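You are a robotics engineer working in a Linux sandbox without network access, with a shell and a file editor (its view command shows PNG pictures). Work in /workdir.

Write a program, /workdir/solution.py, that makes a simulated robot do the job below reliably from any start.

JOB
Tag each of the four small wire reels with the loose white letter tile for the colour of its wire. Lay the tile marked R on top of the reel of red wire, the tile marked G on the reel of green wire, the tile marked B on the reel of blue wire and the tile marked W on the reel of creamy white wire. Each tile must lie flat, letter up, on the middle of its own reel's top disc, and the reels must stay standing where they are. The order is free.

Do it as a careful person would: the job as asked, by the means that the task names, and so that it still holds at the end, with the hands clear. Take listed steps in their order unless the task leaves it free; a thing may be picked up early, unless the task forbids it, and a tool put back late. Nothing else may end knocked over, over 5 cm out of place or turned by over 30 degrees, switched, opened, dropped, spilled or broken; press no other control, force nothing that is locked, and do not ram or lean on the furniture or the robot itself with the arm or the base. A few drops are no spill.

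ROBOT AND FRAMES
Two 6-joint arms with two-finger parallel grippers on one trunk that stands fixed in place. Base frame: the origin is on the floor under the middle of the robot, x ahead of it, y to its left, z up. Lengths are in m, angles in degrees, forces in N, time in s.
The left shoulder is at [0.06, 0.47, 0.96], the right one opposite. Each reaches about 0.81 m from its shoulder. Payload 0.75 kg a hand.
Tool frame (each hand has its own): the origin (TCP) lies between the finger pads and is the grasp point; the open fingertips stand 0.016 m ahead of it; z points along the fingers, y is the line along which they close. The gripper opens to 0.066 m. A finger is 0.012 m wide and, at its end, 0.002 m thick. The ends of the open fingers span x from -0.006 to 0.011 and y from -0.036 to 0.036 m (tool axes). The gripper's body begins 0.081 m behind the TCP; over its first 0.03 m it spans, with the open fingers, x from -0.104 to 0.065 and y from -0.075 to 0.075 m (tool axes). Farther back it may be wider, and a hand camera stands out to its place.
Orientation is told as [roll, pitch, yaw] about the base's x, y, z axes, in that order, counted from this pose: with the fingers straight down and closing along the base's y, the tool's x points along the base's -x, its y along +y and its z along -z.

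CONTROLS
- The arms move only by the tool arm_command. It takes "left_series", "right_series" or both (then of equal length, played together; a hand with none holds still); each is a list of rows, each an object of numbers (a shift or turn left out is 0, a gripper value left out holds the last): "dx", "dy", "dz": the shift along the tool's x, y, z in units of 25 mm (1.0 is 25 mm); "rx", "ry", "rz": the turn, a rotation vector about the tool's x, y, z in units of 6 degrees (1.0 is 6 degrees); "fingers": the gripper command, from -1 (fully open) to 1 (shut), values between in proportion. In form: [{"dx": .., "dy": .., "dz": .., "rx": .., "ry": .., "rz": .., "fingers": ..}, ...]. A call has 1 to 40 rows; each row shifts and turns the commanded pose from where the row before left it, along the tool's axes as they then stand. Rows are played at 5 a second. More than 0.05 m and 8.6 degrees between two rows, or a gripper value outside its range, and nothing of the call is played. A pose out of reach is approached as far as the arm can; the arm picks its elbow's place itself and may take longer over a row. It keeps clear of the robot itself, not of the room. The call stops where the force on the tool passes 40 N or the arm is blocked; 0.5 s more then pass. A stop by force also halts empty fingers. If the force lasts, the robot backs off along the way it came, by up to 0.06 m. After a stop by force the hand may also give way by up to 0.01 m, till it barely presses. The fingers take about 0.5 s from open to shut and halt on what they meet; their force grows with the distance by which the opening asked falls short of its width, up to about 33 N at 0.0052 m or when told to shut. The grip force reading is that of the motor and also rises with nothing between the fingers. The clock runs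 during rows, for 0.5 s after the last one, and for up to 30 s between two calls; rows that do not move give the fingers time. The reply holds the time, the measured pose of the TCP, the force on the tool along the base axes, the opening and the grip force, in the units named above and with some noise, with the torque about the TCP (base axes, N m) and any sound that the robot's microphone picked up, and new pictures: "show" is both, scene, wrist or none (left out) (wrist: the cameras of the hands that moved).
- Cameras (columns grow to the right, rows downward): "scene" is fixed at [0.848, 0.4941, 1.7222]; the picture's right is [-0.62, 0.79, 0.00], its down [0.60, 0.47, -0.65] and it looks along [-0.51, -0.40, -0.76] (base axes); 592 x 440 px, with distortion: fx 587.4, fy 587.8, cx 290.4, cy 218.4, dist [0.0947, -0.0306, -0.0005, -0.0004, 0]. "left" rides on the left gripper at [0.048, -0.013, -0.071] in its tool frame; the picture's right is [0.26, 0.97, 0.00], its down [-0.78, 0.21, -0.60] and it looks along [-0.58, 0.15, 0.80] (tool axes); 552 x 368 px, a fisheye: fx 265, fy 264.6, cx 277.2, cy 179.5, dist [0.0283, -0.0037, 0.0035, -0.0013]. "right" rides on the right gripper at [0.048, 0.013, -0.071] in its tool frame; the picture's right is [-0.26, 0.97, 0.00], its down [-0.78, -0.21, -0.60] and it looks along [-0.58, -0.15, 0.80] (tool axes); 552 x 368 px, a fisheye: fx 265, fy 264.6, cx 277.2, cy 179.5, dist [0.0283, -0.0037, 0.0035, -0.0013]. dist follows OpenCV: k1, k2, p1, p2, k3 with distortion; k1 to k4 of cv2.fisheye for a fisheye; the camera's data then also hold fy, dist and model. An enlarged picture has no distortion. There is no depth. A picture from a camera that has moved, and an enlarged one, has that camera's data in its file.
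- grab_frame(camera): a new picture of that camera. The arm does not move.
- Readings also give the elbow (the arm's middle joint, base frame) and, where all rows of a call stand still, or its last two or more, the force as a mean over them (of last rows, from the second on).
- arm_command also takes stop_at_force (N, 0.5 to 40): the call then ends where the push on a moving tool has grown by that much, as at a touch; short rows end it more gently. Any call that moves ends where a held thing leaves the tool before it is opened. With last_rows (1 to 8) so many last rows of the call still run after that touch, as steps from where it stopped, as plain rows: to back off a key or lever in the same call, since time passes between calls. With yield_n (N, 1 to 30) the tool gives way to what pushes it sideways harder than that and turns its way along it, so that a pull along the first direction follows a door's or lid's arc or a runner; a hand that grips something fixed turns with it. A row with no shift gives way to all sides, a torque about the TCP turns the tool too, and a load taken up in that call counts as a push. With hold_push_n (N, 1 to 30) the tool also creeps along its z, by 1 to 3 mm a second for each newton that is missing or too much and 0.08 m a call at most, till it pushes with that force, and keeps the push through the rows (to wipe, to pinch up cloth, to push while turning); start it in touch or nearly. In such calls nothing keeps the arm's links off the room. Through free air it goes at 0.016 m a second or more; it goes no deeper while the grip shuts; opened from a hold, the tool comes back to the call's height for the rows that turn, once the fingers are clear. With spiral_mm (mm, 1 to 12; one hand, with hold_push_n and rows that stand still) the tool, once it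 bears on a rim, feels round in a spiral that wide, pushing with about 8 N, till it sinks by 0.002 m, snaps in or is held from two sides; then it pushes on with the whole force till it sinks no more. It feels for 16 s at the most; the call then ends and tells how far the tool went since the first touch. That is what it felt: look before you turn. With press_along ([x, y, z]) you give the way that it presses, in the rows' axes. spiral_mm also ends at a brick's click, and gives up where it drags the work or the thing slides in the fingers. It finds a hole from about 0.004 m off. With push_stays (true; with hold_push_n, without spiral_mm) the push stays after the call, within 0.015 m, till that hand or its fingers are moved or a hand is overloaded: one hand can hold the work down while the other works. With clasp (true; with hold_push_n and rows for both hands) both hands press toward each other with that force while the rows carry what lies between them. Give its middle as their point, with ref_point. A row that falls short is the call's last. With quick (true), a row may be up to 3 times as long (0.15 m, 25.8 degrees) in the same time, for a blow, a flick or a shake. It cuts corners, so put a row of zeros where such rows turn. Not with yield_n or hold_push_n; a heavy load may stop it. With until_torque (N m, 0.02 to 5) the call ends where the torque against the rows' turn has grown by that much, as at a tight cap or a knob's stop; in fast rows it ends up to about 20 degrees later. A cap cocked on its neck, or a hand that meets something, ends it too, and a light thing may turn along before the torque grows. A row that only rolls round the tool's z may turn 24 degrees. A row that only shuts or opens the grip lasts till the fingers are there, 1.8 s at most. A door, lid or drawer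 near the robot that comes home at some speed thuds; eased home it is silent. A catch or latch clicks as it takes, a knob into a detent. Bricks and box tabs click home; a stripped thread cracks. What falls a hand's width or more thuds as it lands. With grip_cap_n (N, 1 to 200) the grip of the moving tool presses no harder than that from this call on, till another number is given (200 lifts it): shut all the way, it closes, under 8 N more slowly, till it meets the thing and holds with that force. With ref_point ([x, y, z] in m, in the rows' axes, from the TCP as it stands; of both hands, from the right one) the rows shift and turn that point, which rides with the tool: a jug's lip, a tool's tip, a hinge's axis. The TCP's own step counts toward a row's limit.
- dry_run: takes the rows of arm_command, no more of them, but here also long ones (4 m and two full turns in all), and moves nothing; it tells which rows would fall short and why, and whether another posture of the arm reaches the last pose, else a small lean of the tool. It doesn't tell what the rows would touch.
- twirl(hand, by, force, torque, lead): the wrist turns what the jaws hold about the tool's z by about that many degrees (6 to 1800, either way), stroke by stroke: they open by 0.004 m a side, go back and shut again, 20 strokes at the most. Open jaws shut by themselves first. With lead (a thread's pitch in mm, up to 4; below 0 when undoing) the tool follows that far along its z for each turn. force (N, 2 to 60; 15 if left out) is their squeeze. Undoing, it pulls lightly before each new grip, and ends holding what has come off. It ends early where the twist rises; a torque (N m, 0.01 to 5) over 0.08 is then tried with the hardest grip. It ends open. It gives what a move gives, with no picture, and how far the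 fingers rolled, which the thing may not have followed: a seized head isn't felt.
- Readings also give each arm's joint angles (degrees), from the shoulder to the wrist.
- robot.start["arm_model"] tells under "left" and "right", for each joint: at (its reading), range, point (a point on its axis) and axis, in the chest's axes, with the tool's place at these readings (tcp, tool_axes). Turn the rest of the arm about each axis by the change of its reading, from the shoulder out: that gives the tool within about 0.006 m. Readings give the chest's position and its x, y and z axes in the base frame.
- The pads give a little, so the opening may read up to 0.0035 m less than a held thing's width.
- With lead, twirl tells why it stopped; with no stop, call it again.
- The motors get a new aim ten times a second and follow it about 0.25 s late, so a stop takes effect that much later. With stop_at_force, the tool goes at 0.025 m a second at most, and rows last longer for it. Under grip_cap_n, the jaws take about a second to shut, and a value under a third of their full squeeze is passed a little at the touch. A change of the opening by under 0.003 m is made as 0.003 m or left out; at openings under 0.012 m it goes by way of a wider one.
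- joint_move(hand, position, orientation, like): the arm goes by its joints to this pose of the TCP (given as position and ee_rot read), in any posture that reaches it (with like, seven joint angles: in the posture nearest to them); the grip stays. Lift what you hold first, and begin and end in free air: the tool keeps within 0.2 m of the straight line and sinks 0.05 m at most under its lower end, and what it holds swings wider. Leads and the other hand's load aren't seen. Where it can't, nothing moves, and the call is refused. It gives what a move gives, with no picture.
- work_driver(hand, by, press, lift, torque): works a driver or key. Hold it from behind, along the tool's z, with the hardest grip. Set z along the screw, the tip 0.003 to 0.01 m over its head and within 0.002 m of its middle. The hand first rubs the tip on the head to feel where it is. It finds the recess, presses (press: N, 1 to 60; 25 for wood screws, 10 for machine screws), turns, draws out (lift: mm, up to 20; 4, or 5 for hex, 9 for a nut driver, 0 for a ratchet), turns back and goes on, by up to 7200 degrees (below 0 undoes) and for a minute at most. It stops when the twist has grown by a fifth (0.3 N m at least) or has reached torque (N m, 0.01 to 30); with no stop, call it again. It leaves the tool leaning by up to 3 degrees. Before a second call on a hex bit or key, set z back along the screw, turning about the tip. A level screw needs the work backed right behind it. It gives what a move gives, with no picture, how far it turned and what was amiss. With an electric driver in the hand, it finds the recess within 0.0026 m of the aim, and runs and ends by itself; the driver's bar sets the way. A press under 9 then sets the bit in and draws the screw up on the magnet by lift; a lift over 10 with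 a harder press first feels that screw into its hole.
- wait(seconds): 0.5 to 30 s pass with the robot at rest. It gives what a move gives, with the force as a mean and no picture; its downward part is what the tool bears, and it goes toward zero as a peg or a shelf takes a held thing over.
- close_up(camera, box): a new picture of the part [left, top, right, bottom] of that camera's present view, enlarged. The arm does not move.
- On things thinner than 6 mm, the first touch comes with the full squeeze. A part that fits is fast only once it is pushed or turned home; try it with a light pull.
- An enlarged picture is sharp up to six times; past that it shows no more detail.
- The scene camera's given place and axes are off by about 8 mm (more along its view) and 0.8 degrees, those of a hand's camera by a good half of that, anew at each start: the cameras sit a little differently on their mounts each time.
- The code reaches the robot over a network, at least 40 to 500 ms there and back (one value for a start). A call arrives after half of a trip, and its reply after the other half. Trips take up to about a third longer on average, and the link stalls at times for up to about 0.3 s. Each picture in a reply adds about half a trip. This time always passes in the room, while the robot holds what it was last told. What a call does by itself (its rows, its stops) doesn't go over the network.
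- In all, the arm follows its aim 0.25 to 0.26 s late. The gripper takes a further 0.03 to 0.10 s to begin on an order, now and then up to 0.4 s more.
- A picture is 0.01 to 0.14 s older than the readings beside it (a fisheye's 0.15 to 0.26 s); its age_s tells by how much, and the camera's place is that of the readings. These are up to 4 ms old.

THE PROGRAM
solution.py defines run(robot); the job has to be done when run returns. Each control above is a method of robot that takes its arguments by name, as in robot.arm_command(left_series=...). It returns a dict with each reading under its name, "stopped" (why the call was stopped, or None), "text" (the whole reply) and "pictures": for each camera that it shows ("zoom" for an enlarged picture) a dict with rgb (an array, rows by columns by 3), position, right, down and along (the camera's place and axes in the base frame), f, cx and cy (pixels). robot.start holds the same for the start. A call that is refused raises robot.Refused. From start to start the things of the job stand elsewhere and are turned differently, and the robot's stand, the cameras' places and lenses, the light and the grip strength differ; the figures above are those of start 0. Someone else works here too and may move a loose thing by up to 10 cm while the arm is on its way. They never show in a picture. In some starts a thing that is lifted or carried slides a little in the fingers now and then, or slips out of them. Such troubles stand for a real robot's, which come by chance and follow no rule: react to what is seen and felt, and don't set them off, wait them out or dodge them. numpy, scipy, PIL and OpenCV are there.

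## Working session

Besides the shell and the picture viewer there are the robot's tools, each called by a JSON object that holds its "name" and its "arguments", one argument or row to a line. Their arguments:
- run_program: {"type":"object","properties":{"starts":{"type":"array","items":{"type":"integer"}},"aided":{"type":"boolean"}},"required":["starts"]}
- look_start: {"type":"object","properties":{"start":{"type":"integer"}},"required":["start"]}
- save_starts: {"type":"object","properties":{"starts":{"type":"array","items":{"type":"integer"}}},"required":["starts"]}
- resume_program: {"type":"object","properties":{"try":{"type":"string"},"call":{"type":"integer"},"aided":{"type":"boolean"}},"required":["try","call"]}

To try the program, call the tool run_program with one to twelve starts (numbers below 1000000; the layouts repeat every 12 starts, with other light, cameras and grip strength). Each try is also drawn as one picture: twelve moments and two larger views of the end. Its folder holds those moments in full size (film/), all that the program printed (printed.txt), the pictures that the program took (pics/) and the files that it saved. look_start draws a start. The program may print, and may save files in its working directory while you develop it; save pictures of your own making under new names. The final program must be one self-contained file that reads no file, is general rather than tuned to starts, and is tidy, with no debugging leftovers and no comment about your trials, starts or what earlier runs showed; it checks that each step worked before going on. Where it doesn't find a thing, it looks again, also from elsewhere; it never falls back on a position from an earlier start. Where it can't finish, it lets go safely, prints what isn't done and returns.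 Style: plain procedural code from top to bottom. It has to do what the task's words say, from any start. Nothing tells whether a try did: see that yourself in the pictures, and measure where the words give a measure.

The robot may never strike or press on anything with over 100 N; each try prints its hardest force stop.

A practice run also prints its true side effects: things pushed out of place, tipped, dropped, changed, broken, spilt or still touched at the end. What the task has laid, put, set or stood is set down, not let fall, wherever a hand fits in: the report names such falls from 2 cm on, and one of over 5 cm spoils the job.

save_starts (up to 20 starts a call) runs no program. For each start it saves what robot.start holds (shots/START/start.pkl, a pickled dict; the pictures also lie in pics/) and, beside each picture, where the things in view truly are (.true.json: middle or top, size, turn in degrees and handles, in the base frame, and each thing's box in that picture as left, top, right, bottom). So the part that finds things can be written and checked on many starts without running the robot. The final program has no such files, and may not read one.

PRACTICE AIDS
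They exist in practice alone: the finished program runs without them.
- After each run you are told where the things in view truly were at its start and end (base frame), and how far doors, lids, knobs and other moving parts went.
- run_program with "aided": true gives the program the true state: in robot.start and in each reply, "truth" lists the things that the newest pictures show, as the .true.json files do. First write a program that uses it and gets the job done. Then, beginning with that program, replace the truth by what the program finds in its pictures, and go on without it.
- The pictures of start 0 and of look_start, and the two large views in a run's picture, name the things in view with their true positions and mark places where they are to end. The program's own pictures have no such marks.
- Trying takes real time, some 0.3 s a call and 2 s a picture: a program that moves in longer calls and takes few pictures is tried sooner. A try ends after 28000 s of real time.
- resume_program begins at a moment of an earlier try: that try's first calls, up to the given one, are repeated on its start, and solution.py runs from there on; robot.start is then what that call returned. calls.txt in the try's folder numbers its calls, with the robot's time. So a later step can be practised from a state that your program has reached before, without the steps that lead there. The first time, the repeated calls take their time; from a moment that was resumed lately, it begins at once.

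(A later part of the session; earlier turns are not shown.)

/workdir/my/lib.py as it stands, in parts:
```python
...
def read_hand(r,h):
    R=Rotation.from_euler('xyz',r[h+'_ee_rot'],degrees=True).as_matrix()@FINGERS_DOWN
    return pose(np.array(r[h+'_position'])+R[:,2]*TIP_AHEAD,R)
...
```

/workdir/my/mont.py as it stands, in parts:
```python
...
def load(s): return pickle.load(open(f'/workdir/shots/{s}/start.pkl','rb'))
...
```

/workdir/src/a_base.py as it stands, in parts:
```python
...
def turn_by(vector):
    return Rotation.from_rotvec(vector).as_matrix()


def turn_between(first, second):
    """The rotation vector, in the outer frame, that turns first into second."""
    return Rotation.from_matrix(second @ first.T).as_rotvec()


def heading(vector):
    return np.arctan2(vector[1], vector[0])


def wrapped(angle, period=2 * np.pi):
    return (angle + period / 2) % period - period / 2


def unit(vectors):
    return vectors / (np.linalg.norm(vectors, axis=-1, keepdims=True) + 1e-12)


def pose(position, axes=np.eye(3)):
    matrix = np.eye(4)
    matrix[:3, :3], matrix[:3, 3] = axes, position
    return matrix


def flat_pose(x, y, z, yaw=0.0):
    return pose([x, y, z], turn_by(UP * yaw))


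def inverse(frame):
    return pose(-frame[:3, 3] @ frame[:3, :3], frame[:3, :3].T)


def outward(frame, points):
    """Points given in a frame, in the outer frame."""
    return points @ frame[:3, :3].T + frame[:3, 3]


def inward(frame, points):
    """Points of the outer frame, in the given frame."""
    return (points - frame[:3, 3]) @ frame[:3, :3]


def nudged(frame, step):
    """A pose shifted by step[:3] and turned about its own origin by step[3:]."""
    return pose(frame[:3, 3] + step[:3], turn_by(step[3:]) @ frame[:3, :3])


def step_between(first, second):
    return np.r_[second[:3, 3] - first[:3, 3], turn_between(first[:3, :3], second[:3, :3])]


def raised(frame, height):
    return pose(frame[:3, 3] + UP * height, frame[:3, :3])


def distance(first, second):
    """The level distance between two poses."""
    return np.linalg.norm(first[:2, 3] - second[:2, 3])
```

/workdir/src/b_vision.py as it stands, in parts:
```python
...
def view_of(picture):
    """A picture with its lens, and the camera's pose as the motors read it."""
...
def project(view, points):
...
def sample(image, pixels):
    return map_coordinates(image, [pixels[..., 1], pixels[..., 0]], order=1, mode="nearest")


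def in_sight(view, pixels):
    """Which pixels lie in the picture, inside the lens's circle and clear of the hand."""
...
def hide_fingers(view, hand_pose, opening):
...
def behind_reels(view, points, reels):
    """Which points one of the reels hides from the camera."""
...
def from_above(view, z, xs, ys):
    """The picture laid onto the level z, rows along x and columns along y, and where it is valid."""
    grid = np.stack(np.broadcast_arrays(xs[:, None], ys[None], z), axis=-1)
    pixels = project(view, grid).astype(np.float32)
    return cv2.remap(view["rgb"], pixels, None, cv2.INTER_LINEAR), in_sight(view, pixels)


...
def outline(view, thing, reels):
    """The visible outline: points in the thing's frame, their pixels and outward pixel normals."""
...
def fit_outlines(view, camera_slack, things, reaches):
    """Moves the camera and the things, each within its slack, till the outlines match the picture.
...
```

View /workdir/my/v.png

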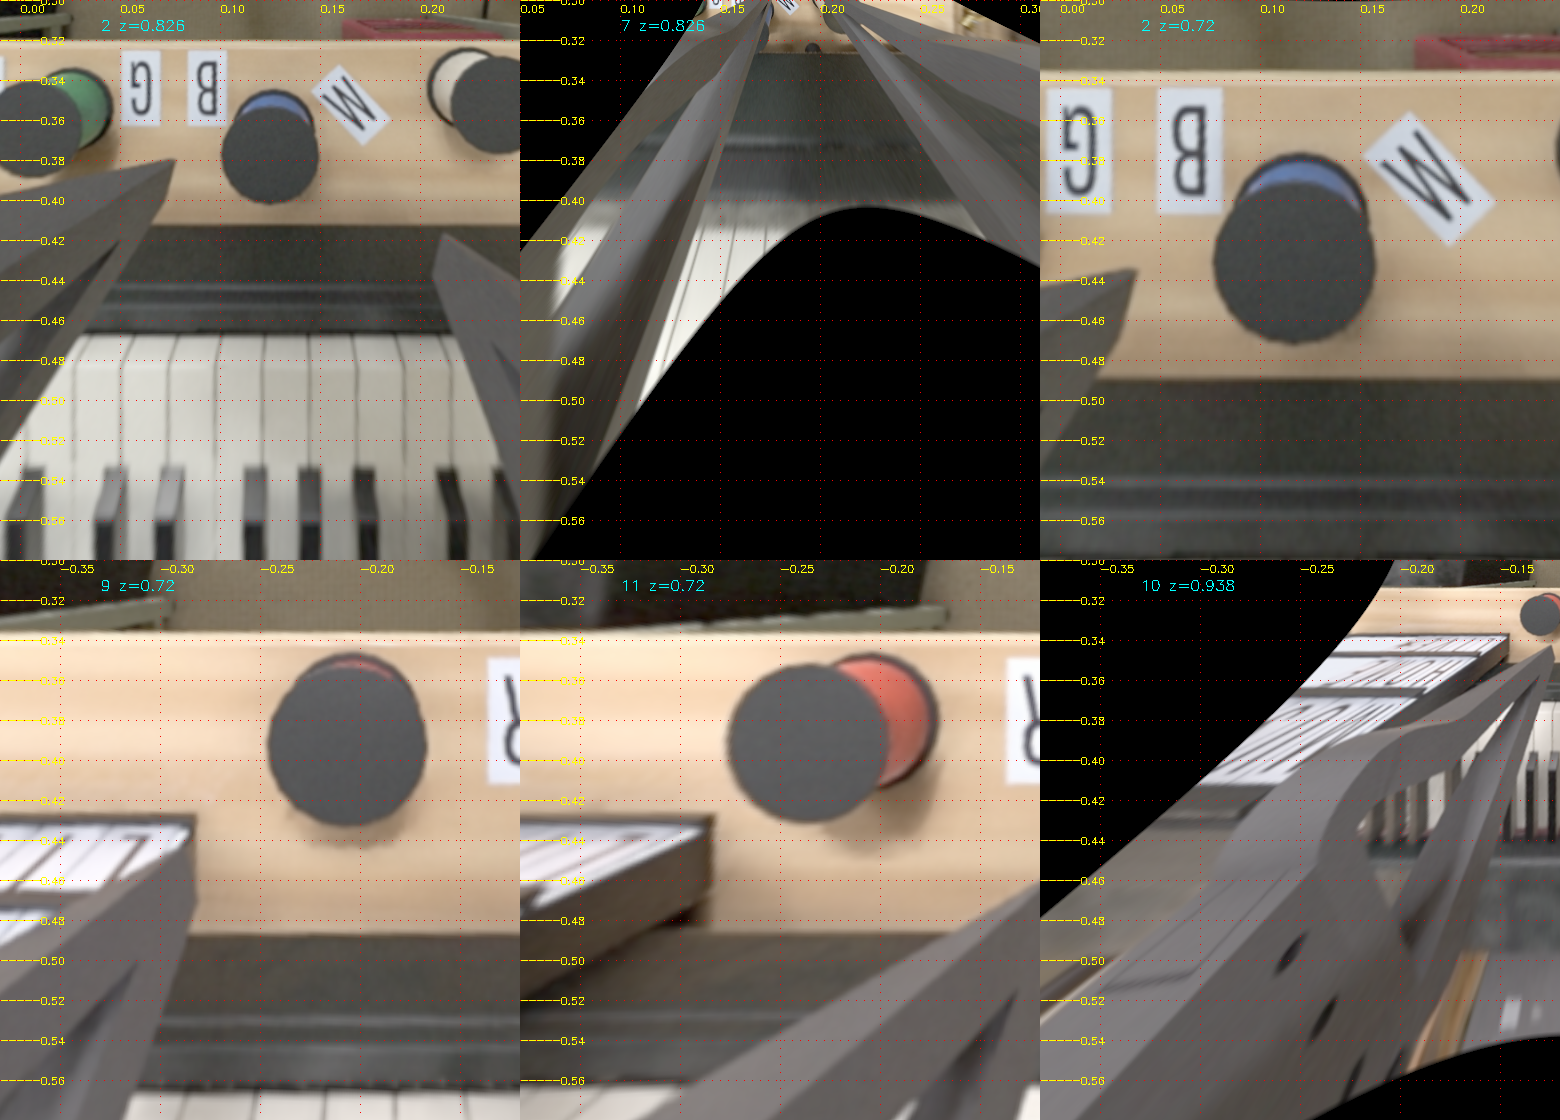

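```bash
cd /workdir; cat > src/c_find.py <<'E'

# ------------------------------------------------------------------ finding tiles and reels

NAMES = "RGBW"
CELL = 0.002
# The letters as strokes, in mm from the tile's middle: to the right, upward.
STROKES = {
    "R": [[(-5.9, -21), (-5.9, 20.7), (0.5, 20.7), (4.3, 18.5), (5.9, 13), (5.9, 8.5), (4.3, 3),
           (0.5, 0.8), (-5.9, 0.8)], [(1.8, 0), (6, -21)]],
    "G": [[(6, 10), (5.8, 14), (4, 19), (0, 20.6), (-4, 19), (-6, 13), (-6.4, 0), (-6, -13),
           (-4, -18.5), (0, -20.3), (4, -17.5), (6.3, -12)], [(6.6, -20.5), (6.4, -2.4), (2, -2.4)]],
    "B": [[(-5.9, 1.5), (0.5, 1.5), (4, 3.5), (5.7, 8), (5.9, 13), (4.4, 18.5), (0.5, 20.7),
           (-5.9, 20.7), (-5.9, -20.5), (1, -20.5), (5, -18.3), (6.8, -13), (6.8, -8), (4.8, -1.5),
           (0.5, 1.5)]],
    "W": [[(-11.4, 21.5), (-6.3, -21), (-0.3, 21.5), (6.1, -21), (10.8, 21.5)]],
}
# The wire's colour as shares of red, green and blue.
WIRE_COLOURS = {"R": (0.70, 0.18, 0.12), "G": (0.23, 0.50, 0.27), "B": (0.17, 0.29, 0.54),
                "W": (0.39, 0.34, 0.27)}
ON_THE_LEVEL = np.array([0.02, 0.02, 0, 0, 0, 0.3])


def tile_face(name):
    """The tile's brightness on a 0.25 mm grid, 80 mm square: rows along its x, columns along its y."""
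    face = np.full((321, 321), 110, np.uint8)
    face[36:285, 96:225] = 255
    for stroke in STROKES[name]:
        points = np.array([(160 - 4 * right, 160 + 4 * up) for right, up in stroke])
        cv2.polylines(face, [np.round(points).astype(np.int32)], False, 30, 13 if name == "W" else 15)
    return face.astype(np.float32) / 255


FACES = {name: tile_face(name) for name in NAMES}


def face_at(face, points):
    return sample(face, points[..., 1::-1] * 4000 + 160)


def tile_patterns():
    """For each turn of a tile: the window it fills on the search grid, and each letter's pattern."""
    steps = np.arange(-20, 21) * CELL
    grid = np.stack(np.broadcast_arrays(steps[:, None], steps[None], 0.0), axis=-1)
    blurred = {name: cv2.GaussianBlur(face, (0, 0), 6) for name, face in FACES.items()}
    for yaw in np.arange(0, 360, 10) * DEG:
        local = grid @ turn_by(UP * yaw)
        window = ((abs(local[..., 0]) < TILE_LENGTH / 2 + 0.004)
                  & (abs(local[..., 1]) < TILE_WIDTH / 2 + 0.004)).astype(np.float32)
        patterns = {}
        for name, face in blurred.items():
            values = face_at(face, local)
            values = (values - values[window > 0].mean()) * window
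            patterns[name] = (values / np.linalg.norm(values)).astype(np.float32)
        yield yaw, window, patterns


TILE_PATTERNS = list(tile_patterns())


def correlate(image, kernel):
    return cv2.filter2D(image, -1, kernel.astype(np.float32), borderType=cv2.BORDER_REPLICATE)


def peaks(scores, least, apart):
    """The cells of the highest scores, best first, so many cells apart."""
    scores = scores.astype(np.float32)
    while scores.max() > least:
        row, column = np.unravel_index(scores.argmax(), scores.shape)
        yield row, column
        cv2.circle(scores, (int(column), int(row)), apart, -1, -1)


def spot_tiles(view, z, xs, ys):
    image, valid = from_above(view, z + TILE_THICK, xs, ys)
    if not valid.any():
        return []
    blue = cv2.GaussianBlur(np.where(valid, image[:, :, 2], np.median(image[valid, 2])), (0, 0), 0.6)
    best = np.zeros(blue.shape, np.float32)
    yaws = np.zeros(blue.shape)
    for yaw, window, patterns in TILE_PATTERNS:
        count = window.sum()
        spread = correlate(blue ** 2, window) - correlate(blue, window) ** 2 / count
        score = np.max([correlate(blue, pattern) for pattern in patterns.values()], axis=0)
        score /= np.sqrt(np.maximum(spread, 0) + count * 10 ** 2)
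        yaws[score > best] = yaw
        best = np.maximum(best, score)
    return [{"kind": "tile", "pose": flat_pose(xs[row], ys[column], z, yaws[row, column]),
             "score": best[row, column], "slack": ON_THE_LEVEL}
            for row, column in peaks(best * valid, 0.55, 13)]


def spot_reels(view, xs, ys):
    steps = np.arange(-22, 23) * CELL
    offsets = np.stack(np.broadcast_arrays(steps[:, None], steps[None]), axis=-1)
    ring = np.exp(-0.5 * ((np.linalg.norm(offsets, axis=-1) - REEL_RADIUS) / 0.003) ** 2)
    kernel = unit(offsets) * (ring / ring.sum())[..., None]
    score = 0
    for z, weight in ((TOP_Z, 1.0), (BOARD_Z + DISC_THICK / 2, 0.7)):
        image, valid = from_above(view, z, xs, ys)
        level = cv2.GaussianBlur(np.log(image.max(axis=2) + 20), (0, 0), 0.8)
        slope = np.stack(np.gradient(level), axis=-1)
        slope *= (valid / np.maximum(np.linalg.norm(slope, axis=-1), 0.1))[..., None]
        score = score + weight * sum(correlate(slope[..., k].copy(), kernel[..., k]) for k in (0, 1))
    return [{"kind": "reel", "pose": flat_pose(xs[row], ys[column], BOARD_Z),
             "score": score[row, column], "slack": ON_THE_LEVEL}
            for row, column in peaks(score, 0.3, 28)]


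def read_letter(view, tile, reels):
    """The letter on a fitted tile, or None; turns the tile's frame so that x points up the letter."""
    local = np.array([(x, y, TILE_THICK) for x in np.linspace(-0.027, 0.027, 46)
                      for y in np.linspace(-0.0135, 0.0135, 24)])
    points = outward(tile["pose"], local)
    pixels = project(view, points)
    seen = in_sight(view, pixels) & ~behind_reels(view, points, reels)
    if seen.mean() < 0.6:
        return None
    values = sample(view["blue"], pixels[seen])
    values = unit(values - values.mean())
    likeness = {}
    for name, way in itertools.product(NAMES, (1, -1)):
        expected = face_at(FACES[name], way * local[seen])
        likeness[name, way] = values @ unit(expected - expected.mean())
    name, way = max(likeness, key=likeness.get)
    rival = max(value for (other, _), value in likeness.items() if other != name)
    if likeness[name, way] < max(0.6, rival + 0.06):
        return None
    tile["pose"] = tile["pose"] @ np.diag([way, way, 1, 1])
    return name


def wire_colour(view, reel, reels):
    """The name of the colour of a fitted reel's wire, or None where too little of it shows."""
    eye = inward(reel["pose"], view["pose"][:3, 3])
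    local = np.array([(np.cos(angle) * WIRE_RADIUS, np.sin(angle) * WIRE_RADIUS, height)
                      for angle in heading(eye) + np.linspace(-0.8, 0.8, 15)
                      for height in np.linspace(0.009, 0.031, 8)])
    pixels = project(view, outward(reel["pose"], local))
    seen = in_sight(view, pixels)
    seen &= ~behind_reels(view, outward(reel["pose"], local * [1.02, 1.02, 1] + UP * 0.005), reels)
    if seen.sum() < 25 or np.linalg.norm(eye[:2]) - WIRE_RADIUS < 0.2 * eye[2]:
        return None
    colour = np.array([np.median(sample(view["rgb"][:, :, k], pixels[seen])) for k in range(3)])
    reel["colour"] = colour
    gaps = {name: np.linalg.norm(colour / colour.sum() - shares) for name, shares in WIRE_COLOURS.items()}
    name = min(gaps, key=gaps.get)
    return name if gaps[name] < 0.16 and colour.max() > (70 if name == "W" else 30) else None


def well_matched(thing):
    return thing["match"] > (0.7 if thing["kind"] == "tile" else 0.55) and thing["edges"] >= 25


def find_things(view, tilt_slack, x_range):
    """All tiles and reels that a picture shows; corrects the camera's height and tilt by them."""
    eye = view["pose"][:3, 3]
    half = min(0.3, 0.08 + eye[2] - BOARD_Z)
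    xs, ys = np.arange(*x_range, CELL), np.arange(eye[1] - half, eye[1] + half, CELL)
    reels = spot_reels(view, xs, ys)
    tiles = spot_tiles(view, BOARD_Z, xs, ys)
    tiles += [tile for tile in spot_tiles(view, TOP_Z, xs, ys)
              if any(distance(tile["pose"], reel["pose"]) < REEL_RADIUS for reel in reels)]
    things = reels
    for tile in sorted(tiles, key=lambda tile: -tile["score"]):
        ray = unit(tile["pose"][:3, 3] - eye)
        if all(np.linalg.norm(np.cross(ray, other["pose"][:3, 3] - eye)) > 0.015
               for other in things if other["kind"] == "tile"):
            things.append(tile)
    slack = np.array([0, 0, tilt_slack / 4, tilt_slack, tilt_slack, 0])
    fit_outlines(view, slack, things, [0.006, 0.005, 0.004, 0.003, 0.002, 0.001])
    things = [thing for thing in things if well_matched(thing)]
    fit_outlines(view, slack, things, [0.002, 0.001])
    reels = [thing for thing in things if thing["kind"] == "reel"]
    for thing in things:
        thing["name"] = (read_letter if thing["kind"] == "tile" else wire_colour)(view, thing, reels)
    return things


def find_mount(views, given_mount, opening):
    """Where a camera truly sits on its hand, from the fingertips in its pictures, or None.

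    The fingers are dark and stay put in the pictures, so the brightest value that each pixel
    ever has shows them against a light ground.
    """
    view = dict(views[0], pose=given_mount, bright=np.max([view["bright"] for view in views], axis=0))
    view["hidden"] = np.zeros_like(view["hidden"])
    fingers = {"kind": "fingers", "pose": np.eye(4), "opening": opening, "slack": np.zeros(6)}
    local, _, across = outline(view, fingers, [])
    soft = cv2.GaussianBlur(np.log(view["bright"] + 20), (0, 0), 2)
    steps = np.arange(-0.03, 0.0301, 0.002)
    shifts = np.array(list(itertools.product(steps, steps[6:-6], steps)))
    pixels = project(view, local[None] - shifts[:, None])
    contrast = np.mean(sample(soft, pixels + 3 * across) - sample(soft, pixels - 3 * across), axis=1)
    view["pose"] = nudged(given_mount, np.r_[shifts[contrast.argmax()], 0, 0, 0])
    fit_outlines(view, np.array([0.01] * 3 + [0.25 * DEG] * 3), [fingers],
                 [0.003, 0.002, 0.002, 0.001, 0.0005, 0.0005])
    return view["pose"] if fingers["match"] > 0.7 else None

E
cat > my/t4.py <<'E'
exec(open('/workdir/my/lib.py').read())
ims=[]
for s in (0,4,9,10):
    L=pickle.load(open(f'/workdir/runs/006_start{s}/log.pkl','rb'))
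    for h in ('left','right'):
        Vs=[];Z=[]
        for r in L:
            if 'left_position' in r: last=r
            for c,p in r.get('pictures',{}).items():
                if r['hand']==h:
                    v=view_of(p); v['hp']=read_hand(last,h); v['tag']=r['tag']; (Z if c=='zoom' else Vs).append(v)
        g=inverse(Vs[0]['hp'])@Vs[0]['pose']
        t=time.time()
        ms=[find_mount(x,g,0.066) for x in (Vs,[v for v in Vs if v['tag']=='s'],Z[1:2])]
        print(s,h,[None if m is None else (step_between(g,m)*[1e3,1e3,1e3,57,57,57]).round(2) for m in ms],round(time.time()-t,1))
        for v in Vs:
            hide_fingers(v,v['pose']@inverse(ms[0]),0.066); t=time.time(); p0=v['pose']
            T=find_things(v,3*DEG,(0.24,0.58))
            print('    ',v['tag'],(step_between(p0,v['pose'])*[1e3,1e3,1e3,57,57,57]).round(1)[2:5],' '.join('%s%s:%.2f/%.2f'%(t['kind'][0],t['name'],t['score'],t['match']) for t in T),round(time.time()-t,1))
E
time python3 my/t4.py
```

```text
0 left [array([-0.28, -3.05,  8.93, -0.11,  0.09,  0.1 ]), None, None] 1.0
     s [-10.8   1.1  -1.8] rW:0.85/0.98 rB:0.75/0.98 tW:0.77/1.00 1.2
     s [-10.8   0.3  -1.4] rW:0.99/0.93 rG:0.82/0.99 rB:0.66/0.99 tG:0.87/1.00 tW:0.81/1.00 tB:0.71/1.00 1.2
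     s [-10.5   0.1  -1.8] rW:1.04/0.98 rG:1.01/0.98 rB:1.00/0.97 tG:0.90/1.00 tW:0.86/1.00 tB:0.85/1.00 1.3
     s [-10.8   0.1  -1.9] rR:1.07/0.96 rW:1.06/0.96 rB:1.05/0.97 rG:0.90/0.97 tB:0.92/1.00 tG:0.90/1.00 tR:0.87/1.00 tW:0.86/1.00 1.3
     m [-10.6  -0.5  -1.7] rB:0.50/0.91 rG:0.42/1.00 tB:0.86/1.00 tG:0.82/1.00 tR:0.72/1.00 1.2
     m [-9.5 -0.3 -1.2] rW:0.52/0.96 tW:0.75/1.00 tG:0.61/1.00 1.1
0 right [array([ 2.47,  0.25, -6.35, -0.09,  0.09,  0.21]), array([ 2.43,  0.22, -6.36, -0.09,  0.11,  0.19]), None] 0.7
     s [13.4  1.2  5.1] rNone:1.15/0.92 rG:0.61/0.97 tR:0.85/1.00 tB:0.80/1.00 1.2
     s [14.4  0.5  5. ] rR:1.09/0.95 rG:1.00/0.95 rB:0.53/0.96 tR:0.95/1.00 tB:0.88/1.00 tG:0.63/1.00 1.2
     s [14.9 -0.1  4.9] rG:1.15/0.94 rR:1.06/0.98 rW:0.55/0.99 rB:0.47/0.98 tR:0.94/1.00 tG:0.93/1.00 tB:0.87/1.00 tW:0.71/1.00 1.4
     m [12.9  0.1  4.5] rG:0.48/1.00 rNone:0.39/0.96 tR:0.89/1.00 1.2
4 left [array([-0.83, -0.06, -1.58, -0.26,  0.06,  0.1 ]), array([-0.75,  0.11, -1.63, -0.17,  0.02,  0.11]), None] 0.9
     s [2.9 0.7 0.4] rW:0.97/0.96 rB:0.83/0.99 tW:0.64/1.00 1.2
     s [2.  0.7 0.5] rW:1.09/0.97 rNone:0.81/0.95 rG:0.48/0.98 tG:0.88/1.00 tW:0.85/1.00 1.2
     s [1.7 0.9 0.3] rW:1.12/1.00 rNone:1.03/0.84 rG:0.72/0.99 tG:0.89/1.00 tB:0.87/0.96 tW:0.85/1.00 1.2
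     s [ 0.2  1.2 -0.1] rW:1.14/0.97 rB:1.03/0.96 rG:0.88/0.92 rR:0.47/0.98 tG:0.94/1.00 tB:0.93/1.00 tR:0.90/0.99 tW:0.85/1.00 1.3
     m [-0.3  1.2 -0.1] rB:0.81/1.00 rW:0.31/0.96 tB:0.95/1.00 1.2
     m [1.  0.8 0.3] rNone:0.38/0.94 rB:0.37/0.98 tW:0.84/1.00 1.2
4 right [array([-0.48,  1.34, -5.34,  0.03,  0.02,  0.08]), array([-0.51,  1.23, -5.46,  0.01,  0.07,  0.05]), array([-0.4 ,  1.34, -5.51,  0.07,  0.11,  0.11])] 0.7
     s [6.8 2.6 0. ] rR:0.98/0.97 rG:0.57/0.97 rB:0.57/0.99 tR:0.91/1.00 tB:0.72/1.00 1.3
     s [7.6 3.  0.5] rG:1.10/0.97 rR:0.92/0.97 rB:0.72/0.99 tR:0.95/1.00 tB:0.76/1.00 tG:0.66/1.00 1.2
     s [8.4 2.5 0.5] rG:1.14/0.95 rR:0.98/0.92 rB:0.70/0.97 rW:0.46/0.96 tR:0.95/1.00 tB:0.88/1.00 tG:0.87/1.00 1.2
     m [7.8 3.  0.1] rG:0.47/1.00 tR:0.80/1.00 1.1
9 left [array([-3.99,  4.81,  5.78, -0.05,  0.2 , -0.12]), array([-3.98,  4.88,  5.76, -0.02,  0.19, -0.12]), array([-3.98,  4.67,  5.73, -0.  ,  0.25, -0.16])] 0.7
     s [-7.   1.7 -1.1] rW:1.02/0.97 rB:0.64/0.98 tW:0.80/1.00 1.2
     s [-7.9  0.9 -1.1] rW:1.02/0.99 rB:0.84/0.97 rG:0.55/1.00 tW:0.86/1.00 tB:0.84/1.00 tG:0.82/1.00 1.3
     s [-8.1  1.  -1.2] rW:1.08/0.98 rB:1.05/0.98 rG:0.53/1.00 tR:0.92/1.00 tG:0.87/1.00 tB:0.85/1.00 tW:0.83/0.98 1.3
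     s [-8.9  0.9 -1.7] rB:1.09/0.98 rR:0.99/0.96 rG:0.89/0.92 rW:0.74/0.96 tB:0.87/1.00 tR:0.85/1.00 tG:0.85/1.00 1.3
     m [-10.3   0.8  -1.8] rG:0.39/0.70 tG:0.83/1.00 tB:0.80/1.00 1.1
     m [-9.2  0.7 -1.4] rB:0.56/0.83 tW:0.79/1.00 1.1
9 right [array([-3.1 ,  1.51, -4.47,  0.12,  0.19, -0.04]), array([-3.11,  1.42, -4.43,  0.09,  0.19, -0.07]), array([-2.98,  1.46, -4.51,  0.15,  0.23, -0.01])] 0.7
     s [ 3.2  0.7 -0.2] rNone:1.17/0.93 tR:0.62/1.00 tG:0.57/1.00 1.2
     s [3.  0.1 0.1] rR:1.07/0.96 rG:0.57/0.92 tR:0.93/1.00 tG:0.90/1.00 1.3
     s [ 3.4 -0.3  0.1] rR:1.07/0.97 rG:0.95/0.95 rB:0.45/1.00 tR:0.91/1.00 tG:0.88/1.00 tB:0.56/1.00 1.4
     m [ 2.2 -0.5 -0.1] rR:0.55/0.97 tR:0.78/1.00 1.1
10 left [array([ 2.25,  2.65, -6.4 , -0.03, -0.05, -0.23]), None, array([ 2.29,  2.4 , -6.37, -0.01, -0.04, -0.3 ])] 0.8
     s [ 4.9  1.5 -1.5] rW:1.02/0.93 rB:0.33/1.00 1.2
     s [ 4.5  0.3 -1.6] rW:1.04/0.95 rB:0.53/0.98 tG:0.88/1.00 tW:0.83/1.00 tB:0.69/1.00 1.3
     s [ 4.9  0.5 -2.1] rW:1.07/0.99 rB:1.06/0.96 rG:0.68/0.99 tG:0.91/1.00 tB:0.88/1.00 tW:0.80/1.00 1.3
     s [ 3.8  0.5 -2.3] rB:1.04/0.97 rW:1.01/0.97 rG:0.83/0.96 tG:0.92/1.00 tB:0.87/1.00 tR:0.76/1.00 tW:0.73/1.00 1.3
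     m [ 3.1  0.5 -2.4] rB:0.44/0.98 rW:0.31/0.99 tB:0.81/1.00 tG:0.75/1.00 1.2
     m [ 3.8  0.6 -1.9] rW:0.37/0.98 1.1
10 right [array([-11.47,   0.64,   4.67,  -0.01,  -0.03,   0.03]), array([-11.55,   0.63,   4.61,  -0.01,   0.05,   0.05]), array([-11.21,   0.62,   4.62,  -0.01,  -0.12,   0.08])] 0.8
     s [-4.1  2.1  2. ] rR:0.88/0.85 rG:0.63/0.99 tR:0.88/1.00 tB:0.84/1.00 tG:0.77/1.00 1.3
     s [-2.9  2.   2.3] rNone:1.14/0.93 rR:0.59/0.90 rB:0.50/1.00 tR:0.81/1.00 tB:0.74/1.00 tG:0.59/1.00 1.3
     s [-2.3  1.4  2.3] rG:1.09/0.93 rR:0.67/0.76 rB:0.57/0.98 tB:0.87/1.00 tR:0.86/1.00 tG:0.83/1.00 1.3
     m [-0.9  1.9  2. ] rG:0.62/1.00 tR:0.81/1.00 1.1
real	0m56.510s
user	1m0.573s
sys	0m1.471s
```

```bash
cd /workdir; cat > src/d_move.py <<'E'

# ------------------------------------------------------------------ moving

def upright(x, y, z, yaw=0.0, lean=0.0):
    """A hand pose with the fingers down. With lean, the wrist tips toward its camera's side."""
    return pose([x, y, z], turn_by(UP * yaw) @ turn_by([0, -lean, 0]) @ FINGERS_DOWN)


def yaw_of(hand_pose):
    return heading(-hand_pose[:3, 0])


def poses_between(first, second, stride, turn=7 * DEG):
    """Poses along the straight way, the first left out; the wrist turns through straight ahead."""
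    yaws = yaw_of(first), yaw_of(second)
    leans = [turn_by(-UP * yaw) @ end[:3, :3] for yaw, end in zip(yaws, (first, second))]
    shift, swing, tip = second[:3, 3] - first[:3, 3], yaws[1] - yaws[0], turn_between(*leans)
    count = int(np.ceil(max(np.linalg.norm(shift) / stride, (abs(swing) + np.linalg.norm(tip)) / turn, 1)))
    return [pose(first[:3, 3] + share * shift,
                 turn_by(UP * (yaws[0] + share * swing)) @ turn_by(share * tip) @ leans[0])
            for share in np.arange(1, count + 1) / count]


def take_readings(hand, reply):
    side = hand["side"]
    axes = Rotation.from_euler("xyz", reply[side + "_ee_rot"], degrees=True).as_matrix() @ FINGERS_DOWN
    hand["read"] = pose(np.array(reply[side + "_position"]) + TIP_AHEAD * axes[:, 2], axes)
    hand["opening"] = reply[side + "_gripper_width"]
    hand["force"] = np.array(reply[side + "_force"])
    hand["grip"] = reply[side + "_grip_force"]


def new_hand(robot, side):
    """A hand's state: "read" is its pose by the motors, "drift" leads from there to the true pose."""
    hand = {"robot": robot, "side": side, "drift": np.zeros(6),
            "shoulder": np.add(robot.start["arm_model"][side]["point"][1], robot.start["chest position"])}
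    take_readings(hand, robot.start)
    hand["aim"] = hand["read"]
    hand["mount"] = inverse(hand["read"]) @ view_of(robot.start["pictures"][side])["pose"]
    return hand


def true_pose(hand):
    return nudged(hand["read"], hand["drift"])


def play(hand, aims, opening=None, rest=0, **options):
    """Sends the hand's aim through these poses, a row each, then rests so many rows."""
    to_tcp = pose([0, 0, -TIP_AHEAD])
    rows = []
    for before, after in zip([hand["aim"]] + aims, aims):
        step = step_between(np.eye(4), inverse(before @ to_tcp) @ after @ to_tcp)
        rows.append(dict(zip(("dx", "dy", "dz", "rx", "ry", "rz"),
                             map(float, np.r_[step[:3] / 0.025, step[3:] / (6 * DEG)]))))
    rows += [{"dx": 0.0} for _ in range(rest)]
    if opening is not None:
        rows[0]["fingers"] = float(np.clip(1 - 2 * opening / FULL_OPENING, -1, 1))
    for first in range(0, len(rows), 40):
        reply = hand["robot"].arm_command(**{hand["side"] + "_series": rows[first:first + 40]}, **options)
        take_readings(hand, reply)
        if reply["stopped"]:
            hand["aim"] = hand["read"]
            return reply
    hand["aim"] = aims[-1] if aims else hand["aim"]
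    return reply


def travel(hand, goals, stride=0.02, **options):
    """Moves through true poses, roughly: the soft joints leave the hand some millimetres off."""
    aims = [hand["aim"]]
    for goal in goals:
        aims += poses_between(aims[-1], nudged(goal, -hand["drift"]), stride)
    return play(hand, aims[1:], **options)


def shift_aim(hand, step, stride=0.006, **options):
    return play(hand, poses_between(hand["aim"], nudged(hand["aim"], step), stride), **options)


def settle(hand, goal, tolerance, tries=6):
    """Adds what is missing to the aim till the hand is at the true pose; tells whether it is."""
    for _ in range(tries):
        miss = step_between(true_pose(hand), goal)
        if np.all(abs(miss) < tolerance):
            return True
        shift_aim(hand, 0.8 * miss)
    return np.all(abs(step_between(true_pose(hand), goal)) < tolerance)


def photograph(hand):
    """A picture of the hand's camera, placed where the hand is believed to be."""
    view = view_of(play(hand, [], rest=1, show="wrist")["pictures"][hand["side"]])
    view["read"] = hand["read"]
    return view


def place_view(hand, view):
    believed = nudged(view["read"], hand["drift"])
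    view["pose"] = believed @ hand["mount"]
    hide_fingers(view, believed, hand["opening"])
    return view


def learn_drift(hand, view):
    hand["drift"] = step_between(view["read"], view["pose"] @ inverse(hand["mount"]))

E
cat > src/e_map.py <<'E'

# ------------------------------------------------------------------ the map

def counterpart(scene, thing):
    """The thing on the map that a sighting stands for, or None."""
    if thing["name"]:
        return scene[thing["kind"]].get(thing["name"])
    near = [other for other in scene[thing["kind"]].values() if distance(other["pose"], thing["pose"]) < 0.012]
    return near[0] if near else None


def align_to_map(scene, view, things, slack):
    """Shifts and turns a view and its things on the level, so that they agree with the map.

    Things that disagree with the rest have been moved, and get no say.
    """
    pairs = [(thing, counterpart(scene, thing)) for thing in things]
    eye = view["pose"][:3, 3]
    slopes, misses = [], []
    for thing, known in pairs:
        if known:
            x, y, _ = thing["pose"][:3, 3] - eye
            step = step_between(thing["pose"], known["pose"])
            lever = 0.03 if thing["kind"] == "tile" else 0
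            slopes.append([[1, 0, -y], [0, 1, x], [0, 0, lever]])
            misses.append([step[0], step[1], lever * wrapped(step[5], np.pi)])
    if not slopes:
        return
    slopes, misses, move = np.array(slopes), np.array(misses), np.zeros(3)
    prior = np.diag([slack ** -2, slack ** -2, (5 * slack) ** -2])
    for spread in np.geomspace(2.5 * slack, 0.002, 12):
        trust = 1 / (1 + np.sum((misses - slopes @ move) ** 2, axis=1) / spread ** 2) ** 2 * (3 / spread) ** 2
        move = np.linalg.solve(np.einsum("n,nij,nik->jk", trust, slopes, slopes) + prior,
                               np.einsum("n,nij,ni->j", trust, slopes, misses))
    change = flat_pose(eye[0] + move[0], eye[1] + move[1], 0, move[2]) @ flat_pose(-eye[0], -eye[1], 0)
    for body in [view] + things:
        body["pose"] = change @ body["pose"]


def enter_on_map(scene, things):
    """Puts sightings on the map, unless the map holds the same place from a clearer one."""
    for thing in things:
        known = counterpart(scene, thing)
        thing["name"] = known["name"] if known else thing["name"]
        moved = known is None or np.linalg.norm(step_between(known["pose"], thing["pose"])
                                                * [1, 1, 1, 0, 0, 0.03]) > 0.0025
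        if thing["name"] and (thing["edges"] > 45 if moved else thing["edges"] > 0.9 * known["edges"]):
            scene[thing["kind"]][thing["name"]] = thing


def take_in(scene, hand, view, slack):
    """Finds the things in a view, learns from them where the hand is, and updates the map."""
    place_view(hand, view)
    things = find_things(view, 4 * slack, scene["x range"])
    if things:
        align_to_map(scene, view, things, slack)
        learn_drift(hand, view)
        enter_on_map(scene, things)
    return things


def look(scene, hand, slack=0.004):
    return take_in(scene, hand, photograph(hand), slack)


def track(scene, hand, target):
    """Measures the hand's pose against one thing near it. Tells whether the thing is where it was."""
    view = place_view(hand, photograph(hand))
    things = [dict(target, slack=np.zeros(6))]
    things += [dict(other, slack=np.array([0.002, 0.002, 0, 0, 0, 0.05]))
               for kind in ("tile", "reel") for other in scene[kind].values()
               if other is not target and distance(other["pose"], target["pose"]) < 0.12]
    fit_outlines(view, np.array([0.003] * 3 + [1 * DEG] * 3), things, [0.004, 0.003, 0.002, 0.001, 0.001])
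    hand["seen"] = things[0]
    if not well_matched(things[0]):
        return False
    learn_drift(hand, view)
    return True

E
cat > my/build.sh <<'E'
#!/bin/bash
cd /workdir; cat src/[a-y]_*.py "$@" > solution.py; python3 -m py_compile solution.py && echo built $(wc -l < solution.py) lines
E
chmod +x my/build.sh
cat > my/x1.py <<'E'

import pickle
def mm(v): return (np.array(v)*[1e3,1e3,1e3,1/DEG,1/DEG,1/DEG]).round(2).tolist()
def mini_survey(robot):
    hands={s:new_hand(robot,s) for s in ('left','right')}
    scene={'tile':{},'reel':{},'x range':(0.24,0.58)}
    travel(hands['right'],[upright(0.27,-0.33,0.96)])
    hand=hands['left']; V=[]
    for x,y in ((0.30,0.33),(0.33,0.2),(0.29,0.08)):
        travel(hand,[upright(x,y,0.90,-15*DEG)]); V.append(photograph(hand))
    m=find_mount(V,hand['mount'],hand['opening']); print('mount',mm(step_between(hand['mount'],m))); hand['mount']=m
    for v in V: print([t['kind'][0]+str(t['name']) for t in take_in(scene,hand,v,0.015)],mm(hand['drift']))
    return scene,hands
def say(tag,hand,goal): print(tag,'miss',mm(step_between(goal,true_pose(hand))),'aim-read',mm(step_between(hand['read'],hand['aim']))[:3],'F',hand['force'].tolist(),'w',hand['opening'],hand['grip'],'edges',hand.get('seen',{}).get('edges'))
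def run(robot):
    scene,hands=mini_survey(robot); hand=hands['left']
    for lean,cap,roll in ((0,5,0),(8,5,0),(16,5,0),(8,15,0),(8,5,1.5)):
        print('=== lean',lean,'cap',cap,'roll',roll)
        tile=scene['tile']['W']; p=tile['pose']
        g=upright(p[0,3],p[1,3],BOARD_Z+TIP_HALF_WIDTH*np.sin(lean*DEG),wrapped(heading(p[:3,0]),np.pi),lean*DEG)
        g=nudged(g,np.r_[0,0,0,p[:3,0]*roll*DEG])
        travel(hand,[raised(g,0.07)],opening=0.042); look(scene,hand); say('hover',hand,g)
        tile=scene['tile']['W']
        for h in (0.025,0.012,0.004):
            shift_aim(hand,step_between(true_pose(hand),raised(g,h)))
            track(scene,hand,tile); say('h%g'%h,hand,g)
        settle(hand,raised(g,0.003),np.array([0.001,0.001,0.003,0.005,0.005,0.02])); track(scene,hand,tile); say('settled',hand,g)
        shift_aim(hand,step_between(true_pose(hand),raised(g,-0.003))*[0,0,1,0,0,0],stride=0.003); track(scene,hand,tile); say('down',hand,g)
        r=play(hand,[],opening=0,rest=8,grip_cap_n=cap,show='wrist'); say('shut',hand,g); print(r['stopped'])
        r=shift_aim(hand,np.array([0,0,0.025,0,0,0]),stride=0.004,rest=2,show='wrist'); say('up',hand,g); print(r['stopped'],[t for t in r['truth'] if 'tile' in t['name'] and abs(t['centre'][1]-p[1,3])<0.04])
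        r=shift_aim(hand,np.array([0,0,-0.025,0,0,0]),stride=0.004); say('back',hand,g)
        play(hand,[],opening=0.042,rest=3)
        travel(hand,[raised(g,0.07)]); look(scene,hand)
E
my/build.sh my/x1.py
```

```text
built 719 lines
```

{"name": "run_program", "arguments": {
  "starts": [5],
  "aided": true
}}

```text
start 5: the program ran to its end; ended at 165 s after 105 calls; force stops 0; side effects: none; picture: runs/007_start5/film.png
truly, at the start (base frame, m): letter tile middle [0.38, -0.07, 0.721], turned -90.0 degrees; wire reel middle [0.391, -0.161, 0.741], turned 29.0 degrees; letter tile middle [0.375, 0.06, 0.721], turned -90.0 degrees; wire reel middle [0.426, 0.004, 0.741], turned 70.0 degrees; letter tile middle [0.375, 0.115, 0.721], turned -90.0 degrees; wire reel middle [0.432, 0.174, 0.741], turned 11.0 degrees; letter tile middle [0.373, 0.264, 0.721], turned -119.0 degrees; wire reel middle [0.433, 0.354, 0.741], turned 100.0 degrees; piano contra b key middle [0.546, 0.321, 0.819], turned to -0.0 degrees (shut 0.0, open 3.0); piano contra a key middle [0.547, 0.347, 0.819], turned to -0.0 degrees (shut 0.0, open 3.0); piano great c key middle [0.547, 0.303, 0.819], turned to -0.0 degrees (shut 0.0, open 3.0); piano contra g key middle [0.547, 0.372, 0.819], turned to -0.0 degrees (shut 0.0, open 3.0); piano great d key middle [0.549, 0.277, 0.819], turned to -0.0 degrees (shut 0.0, open 3.0); piano contra f key middle [0.546, 0.397, 0.819], turned to -0.0 degrees (shut 0.0, open 3.0); piano contra a sharp key middle [0.583, 0.332, 0.827], turned to -0.0 degrees (shut 0.0, open 3.0); piano contra g sharp key middle [0.583, 0.359, 0.827], turned to -0.0 degrees (shut 0.0, open 3.0)
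truly, at the end (base frame, m): letter tile middle [0.38, -0.07, 0.721], turned -90.0 degrees; wire reel middle [0.391, -0.161, 0.741], turned 29.0 degrees; letter tile middle [0.375, 0.06, 0.721], turned -90.0 degrees; wire reel middle [0.426, 0.004, 0.741], turned 70.0 degrees; letter tile middle [0.375, 0.115, 0.721], turned -90.0 degrees; wire reel middle [0.432, 0.174, 0.741], turned 11.0 degrees; letter tile middle [0.381, 0.263, 0.721], turned -118.0 degrees; wire reel middle [0.433, 0.354, 0.741], turned 100.0 degrees; piano great e key middle [0.547, 0.251, 0.819], turned to -0.0 degrees (shut 0.0, open 3.0); piano great d key middle [0.549, 0.277, 0.819], turned to -0.0 degrees (shut 0.0, open 3.0); piano great f key middle [0.546, 0.232, 0.819], turned to -0.0 degrees (shut 0.0, open 3.0); piano great c key middle [0.547, 0.303, 0.819], turned to -0.0 degrees (shut 0.0, open 3.0); letter tile middle [0.431, -0.32, 0.897], turned -90.0 degrees; letter tile middle [0.431, -0.354, 0.897], turned -90.0 degrees; piano contra b key middle [0.546, 0.321, 0.819], turned to -0.0 degrees (shut 0.0, open 3.0); piano great g key middle [0.547, 0.207, 0.819], turned to -0.0 degrees (shut 0.0, open 3.0)
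truly, parts that move: piano contra b key turns from 0 (shut) to 3 (open) degrees: -0 at the start, -0 to -0 on the way, -0 at the end; piano contra a key turns from 0 (shut) to 3 (open) degrees: -0 at the start, -0 to -0 on the way, -0 at the end; piano great c key turns from 0 (shut) to 3 (open) degrees: -0 at the start, -0 to -0 on the way, -0 at the end; piano contra g key turns from 0 (shut) to 3 (open) degrees: -0 at the start, -0 to -0 on the way, -0 at the end; piano great d key turns from 0 (shut) to 3 (open) degrees: -0 at the start, -0 to -0 on the way, -0 at the end; piano contra f key turns from 0 (shut) to 3 (open) degrees: -0 at the start, -0 to -0 on the way, -0 at the end; piano contra a sharp key turns from 0 (shut) to 3 (open) degrees: -0 at the start, -0 to -0 on the way, -0 at the end; piano contra g sharp key turns from 0 (shut) to 3 (open) degrees: -0 at the start, -0 to -0 on the way, -0 at the end
0.43, -0.37] aim-read [1.62, -0.33, -3.03] F [-11.7, 7.2, 1.8] w 0.0425 0.2 edges 96
h0.025 miss [2.92, 0.73, 27.72, 0.2, -0.28, 0.02] aim-read [0.33, -0.46, -5.21] F [-7.5, 4.1, 7.0] w 0.0425 0.1 edges 96
h0.012 miss [3.11, 1.53, 12.72, 0.33, -0.25, -0.02] aim-read [-2.24, -1.31, -5.82] F [-3.1, 2.5, 7.2] w 0.0425 0.0 edges 96
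h0.004 miss [2.14, 0.33, 3.95, -0.12, -0.17, 0.42] aim-read [-4.24, -1.54, -5.65] F [1.1, 0.5, 6.1] w 0.0425 0.0 edges 93
settled miss [-1.12, 0.41, 2.36, -0.05, 0.02, -0.34] aim-read [-3.95, 0.16, -5.45] F [-3.6, 3.0, 4.5] w 0.0425 0.1 edges 96
down miss [-2.49, 1.56, -0.57, 0.1, 0.41, -0.34] aim-read [-2.56, -0.91, -7.5] F [-10.1, 6.7, 16.8] w 0.0427 0.6 edges 96
shut miss [0.9, -0.07, -0.14, -0.38, -0.23, -0.31] aim-read [-5.94, 0.72, -7.93] F [-7.2, 6.5, 11.8] w 0.0312 12.3 edges 96
None
up miss [-5.85, 4.41, 8.17, 1.05, 1.7, -0.18] aim-read [0.8, -3.76, 8.75] F [5.0, -3.9, -10.5] w 0.0312 12.8 edges 96
None [{'name': 'letter tile', 'centre': [0.375, 0.267, 0.729], 'size': [0.032, 0.062, 0.001], 'yaw': -119.0, 'tilt': 0, 'foot_top_z': [0.728, 0.73]}]
back miss [-0.94, 0.93, -0.17, -0.02, 0.25, -0.23] aim-read [-4.11, -0.28, -7.91] F [-2.3, 3.3, 9.6] w 0.0312 12.8 edges 96
=== lean 8 cap 5 roll 1.5
hover miss [-3.1, 6.38, 62.12, 0.94, 0.78, -0.35] aim-read [3.33, -6.65, 7.73] F [-2.5, 4.1, -8.6] w 0.0422 0.1 edges 96
h0.025 miss [4.61, -4.16, 38.38, -0.96, -1.08, 0.16] aim-read [-1.62, -2.13, -5.69] F [-3.0, 3.9, 6.4] w 0.0422 0.0 edges 94
h0.012 miss [3.61, -1.72, 12.1, -0.48, -0.8, 0.1] aim-read [-4.48, 0.61, -5.64] F [-0.8, -0.2, 6.8] w 0.0422 0.1 edges 96
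h0.004 miss [0.23, 1.48, 3.52, 0.25, -0.05, 0.07] aim-read [-4.14, -0.35, -5.0] F [-3.0, 3.5, 4.7] w 0.0422 0.2 edges 96
settled miss [-0.56, -0.73, 2.7, -0.31, -0.07, -0.39] aim-read [-3.29, 0.48, -4.91] F [-3.2, 1.4, 3.9] w 0.0422 0.1 edges 96
down miss [-1.5, 0.37, -0.57, -0.17, 0.25, -0.4] aim-read [-2.21, -0.64, -7.2] F [-6.6, 2.6, 10.4] w 0.0422 0.1 edges 96
shut miss [-0.72, 0.08, -0.46, -0.14, -0.03, -0.36] aim-read [-2.98, -0.35, -7.31] F [-3.1, 1.4, 8.1] w 0.0315 7.2 edges 96
None
up miss [-5.95, 3.68, 7.48, 1.03, 1.46, -0.41] aim-read [2.25, -3.96, 9.76] F [2.9, -3.2, -11.4] w 0.0315 7.5 edges 96
None [{'name': 'letter tile', 'centre': [0.375, 0.266, 0.729], 'size': [0.032, 0.062, 0.001], 'yaw': -118.0, 'tilt': 0, 'foot_top_z': [0.728, 0.73]}]
back miss [-0.54, 0.19, -0.36, -0.08, 0.04, -0.47] aim-read [-3.16, -0.47, -7.4] F [-2.9, 3.1, 9.0] w 0.0315 7.6 edges 96
```

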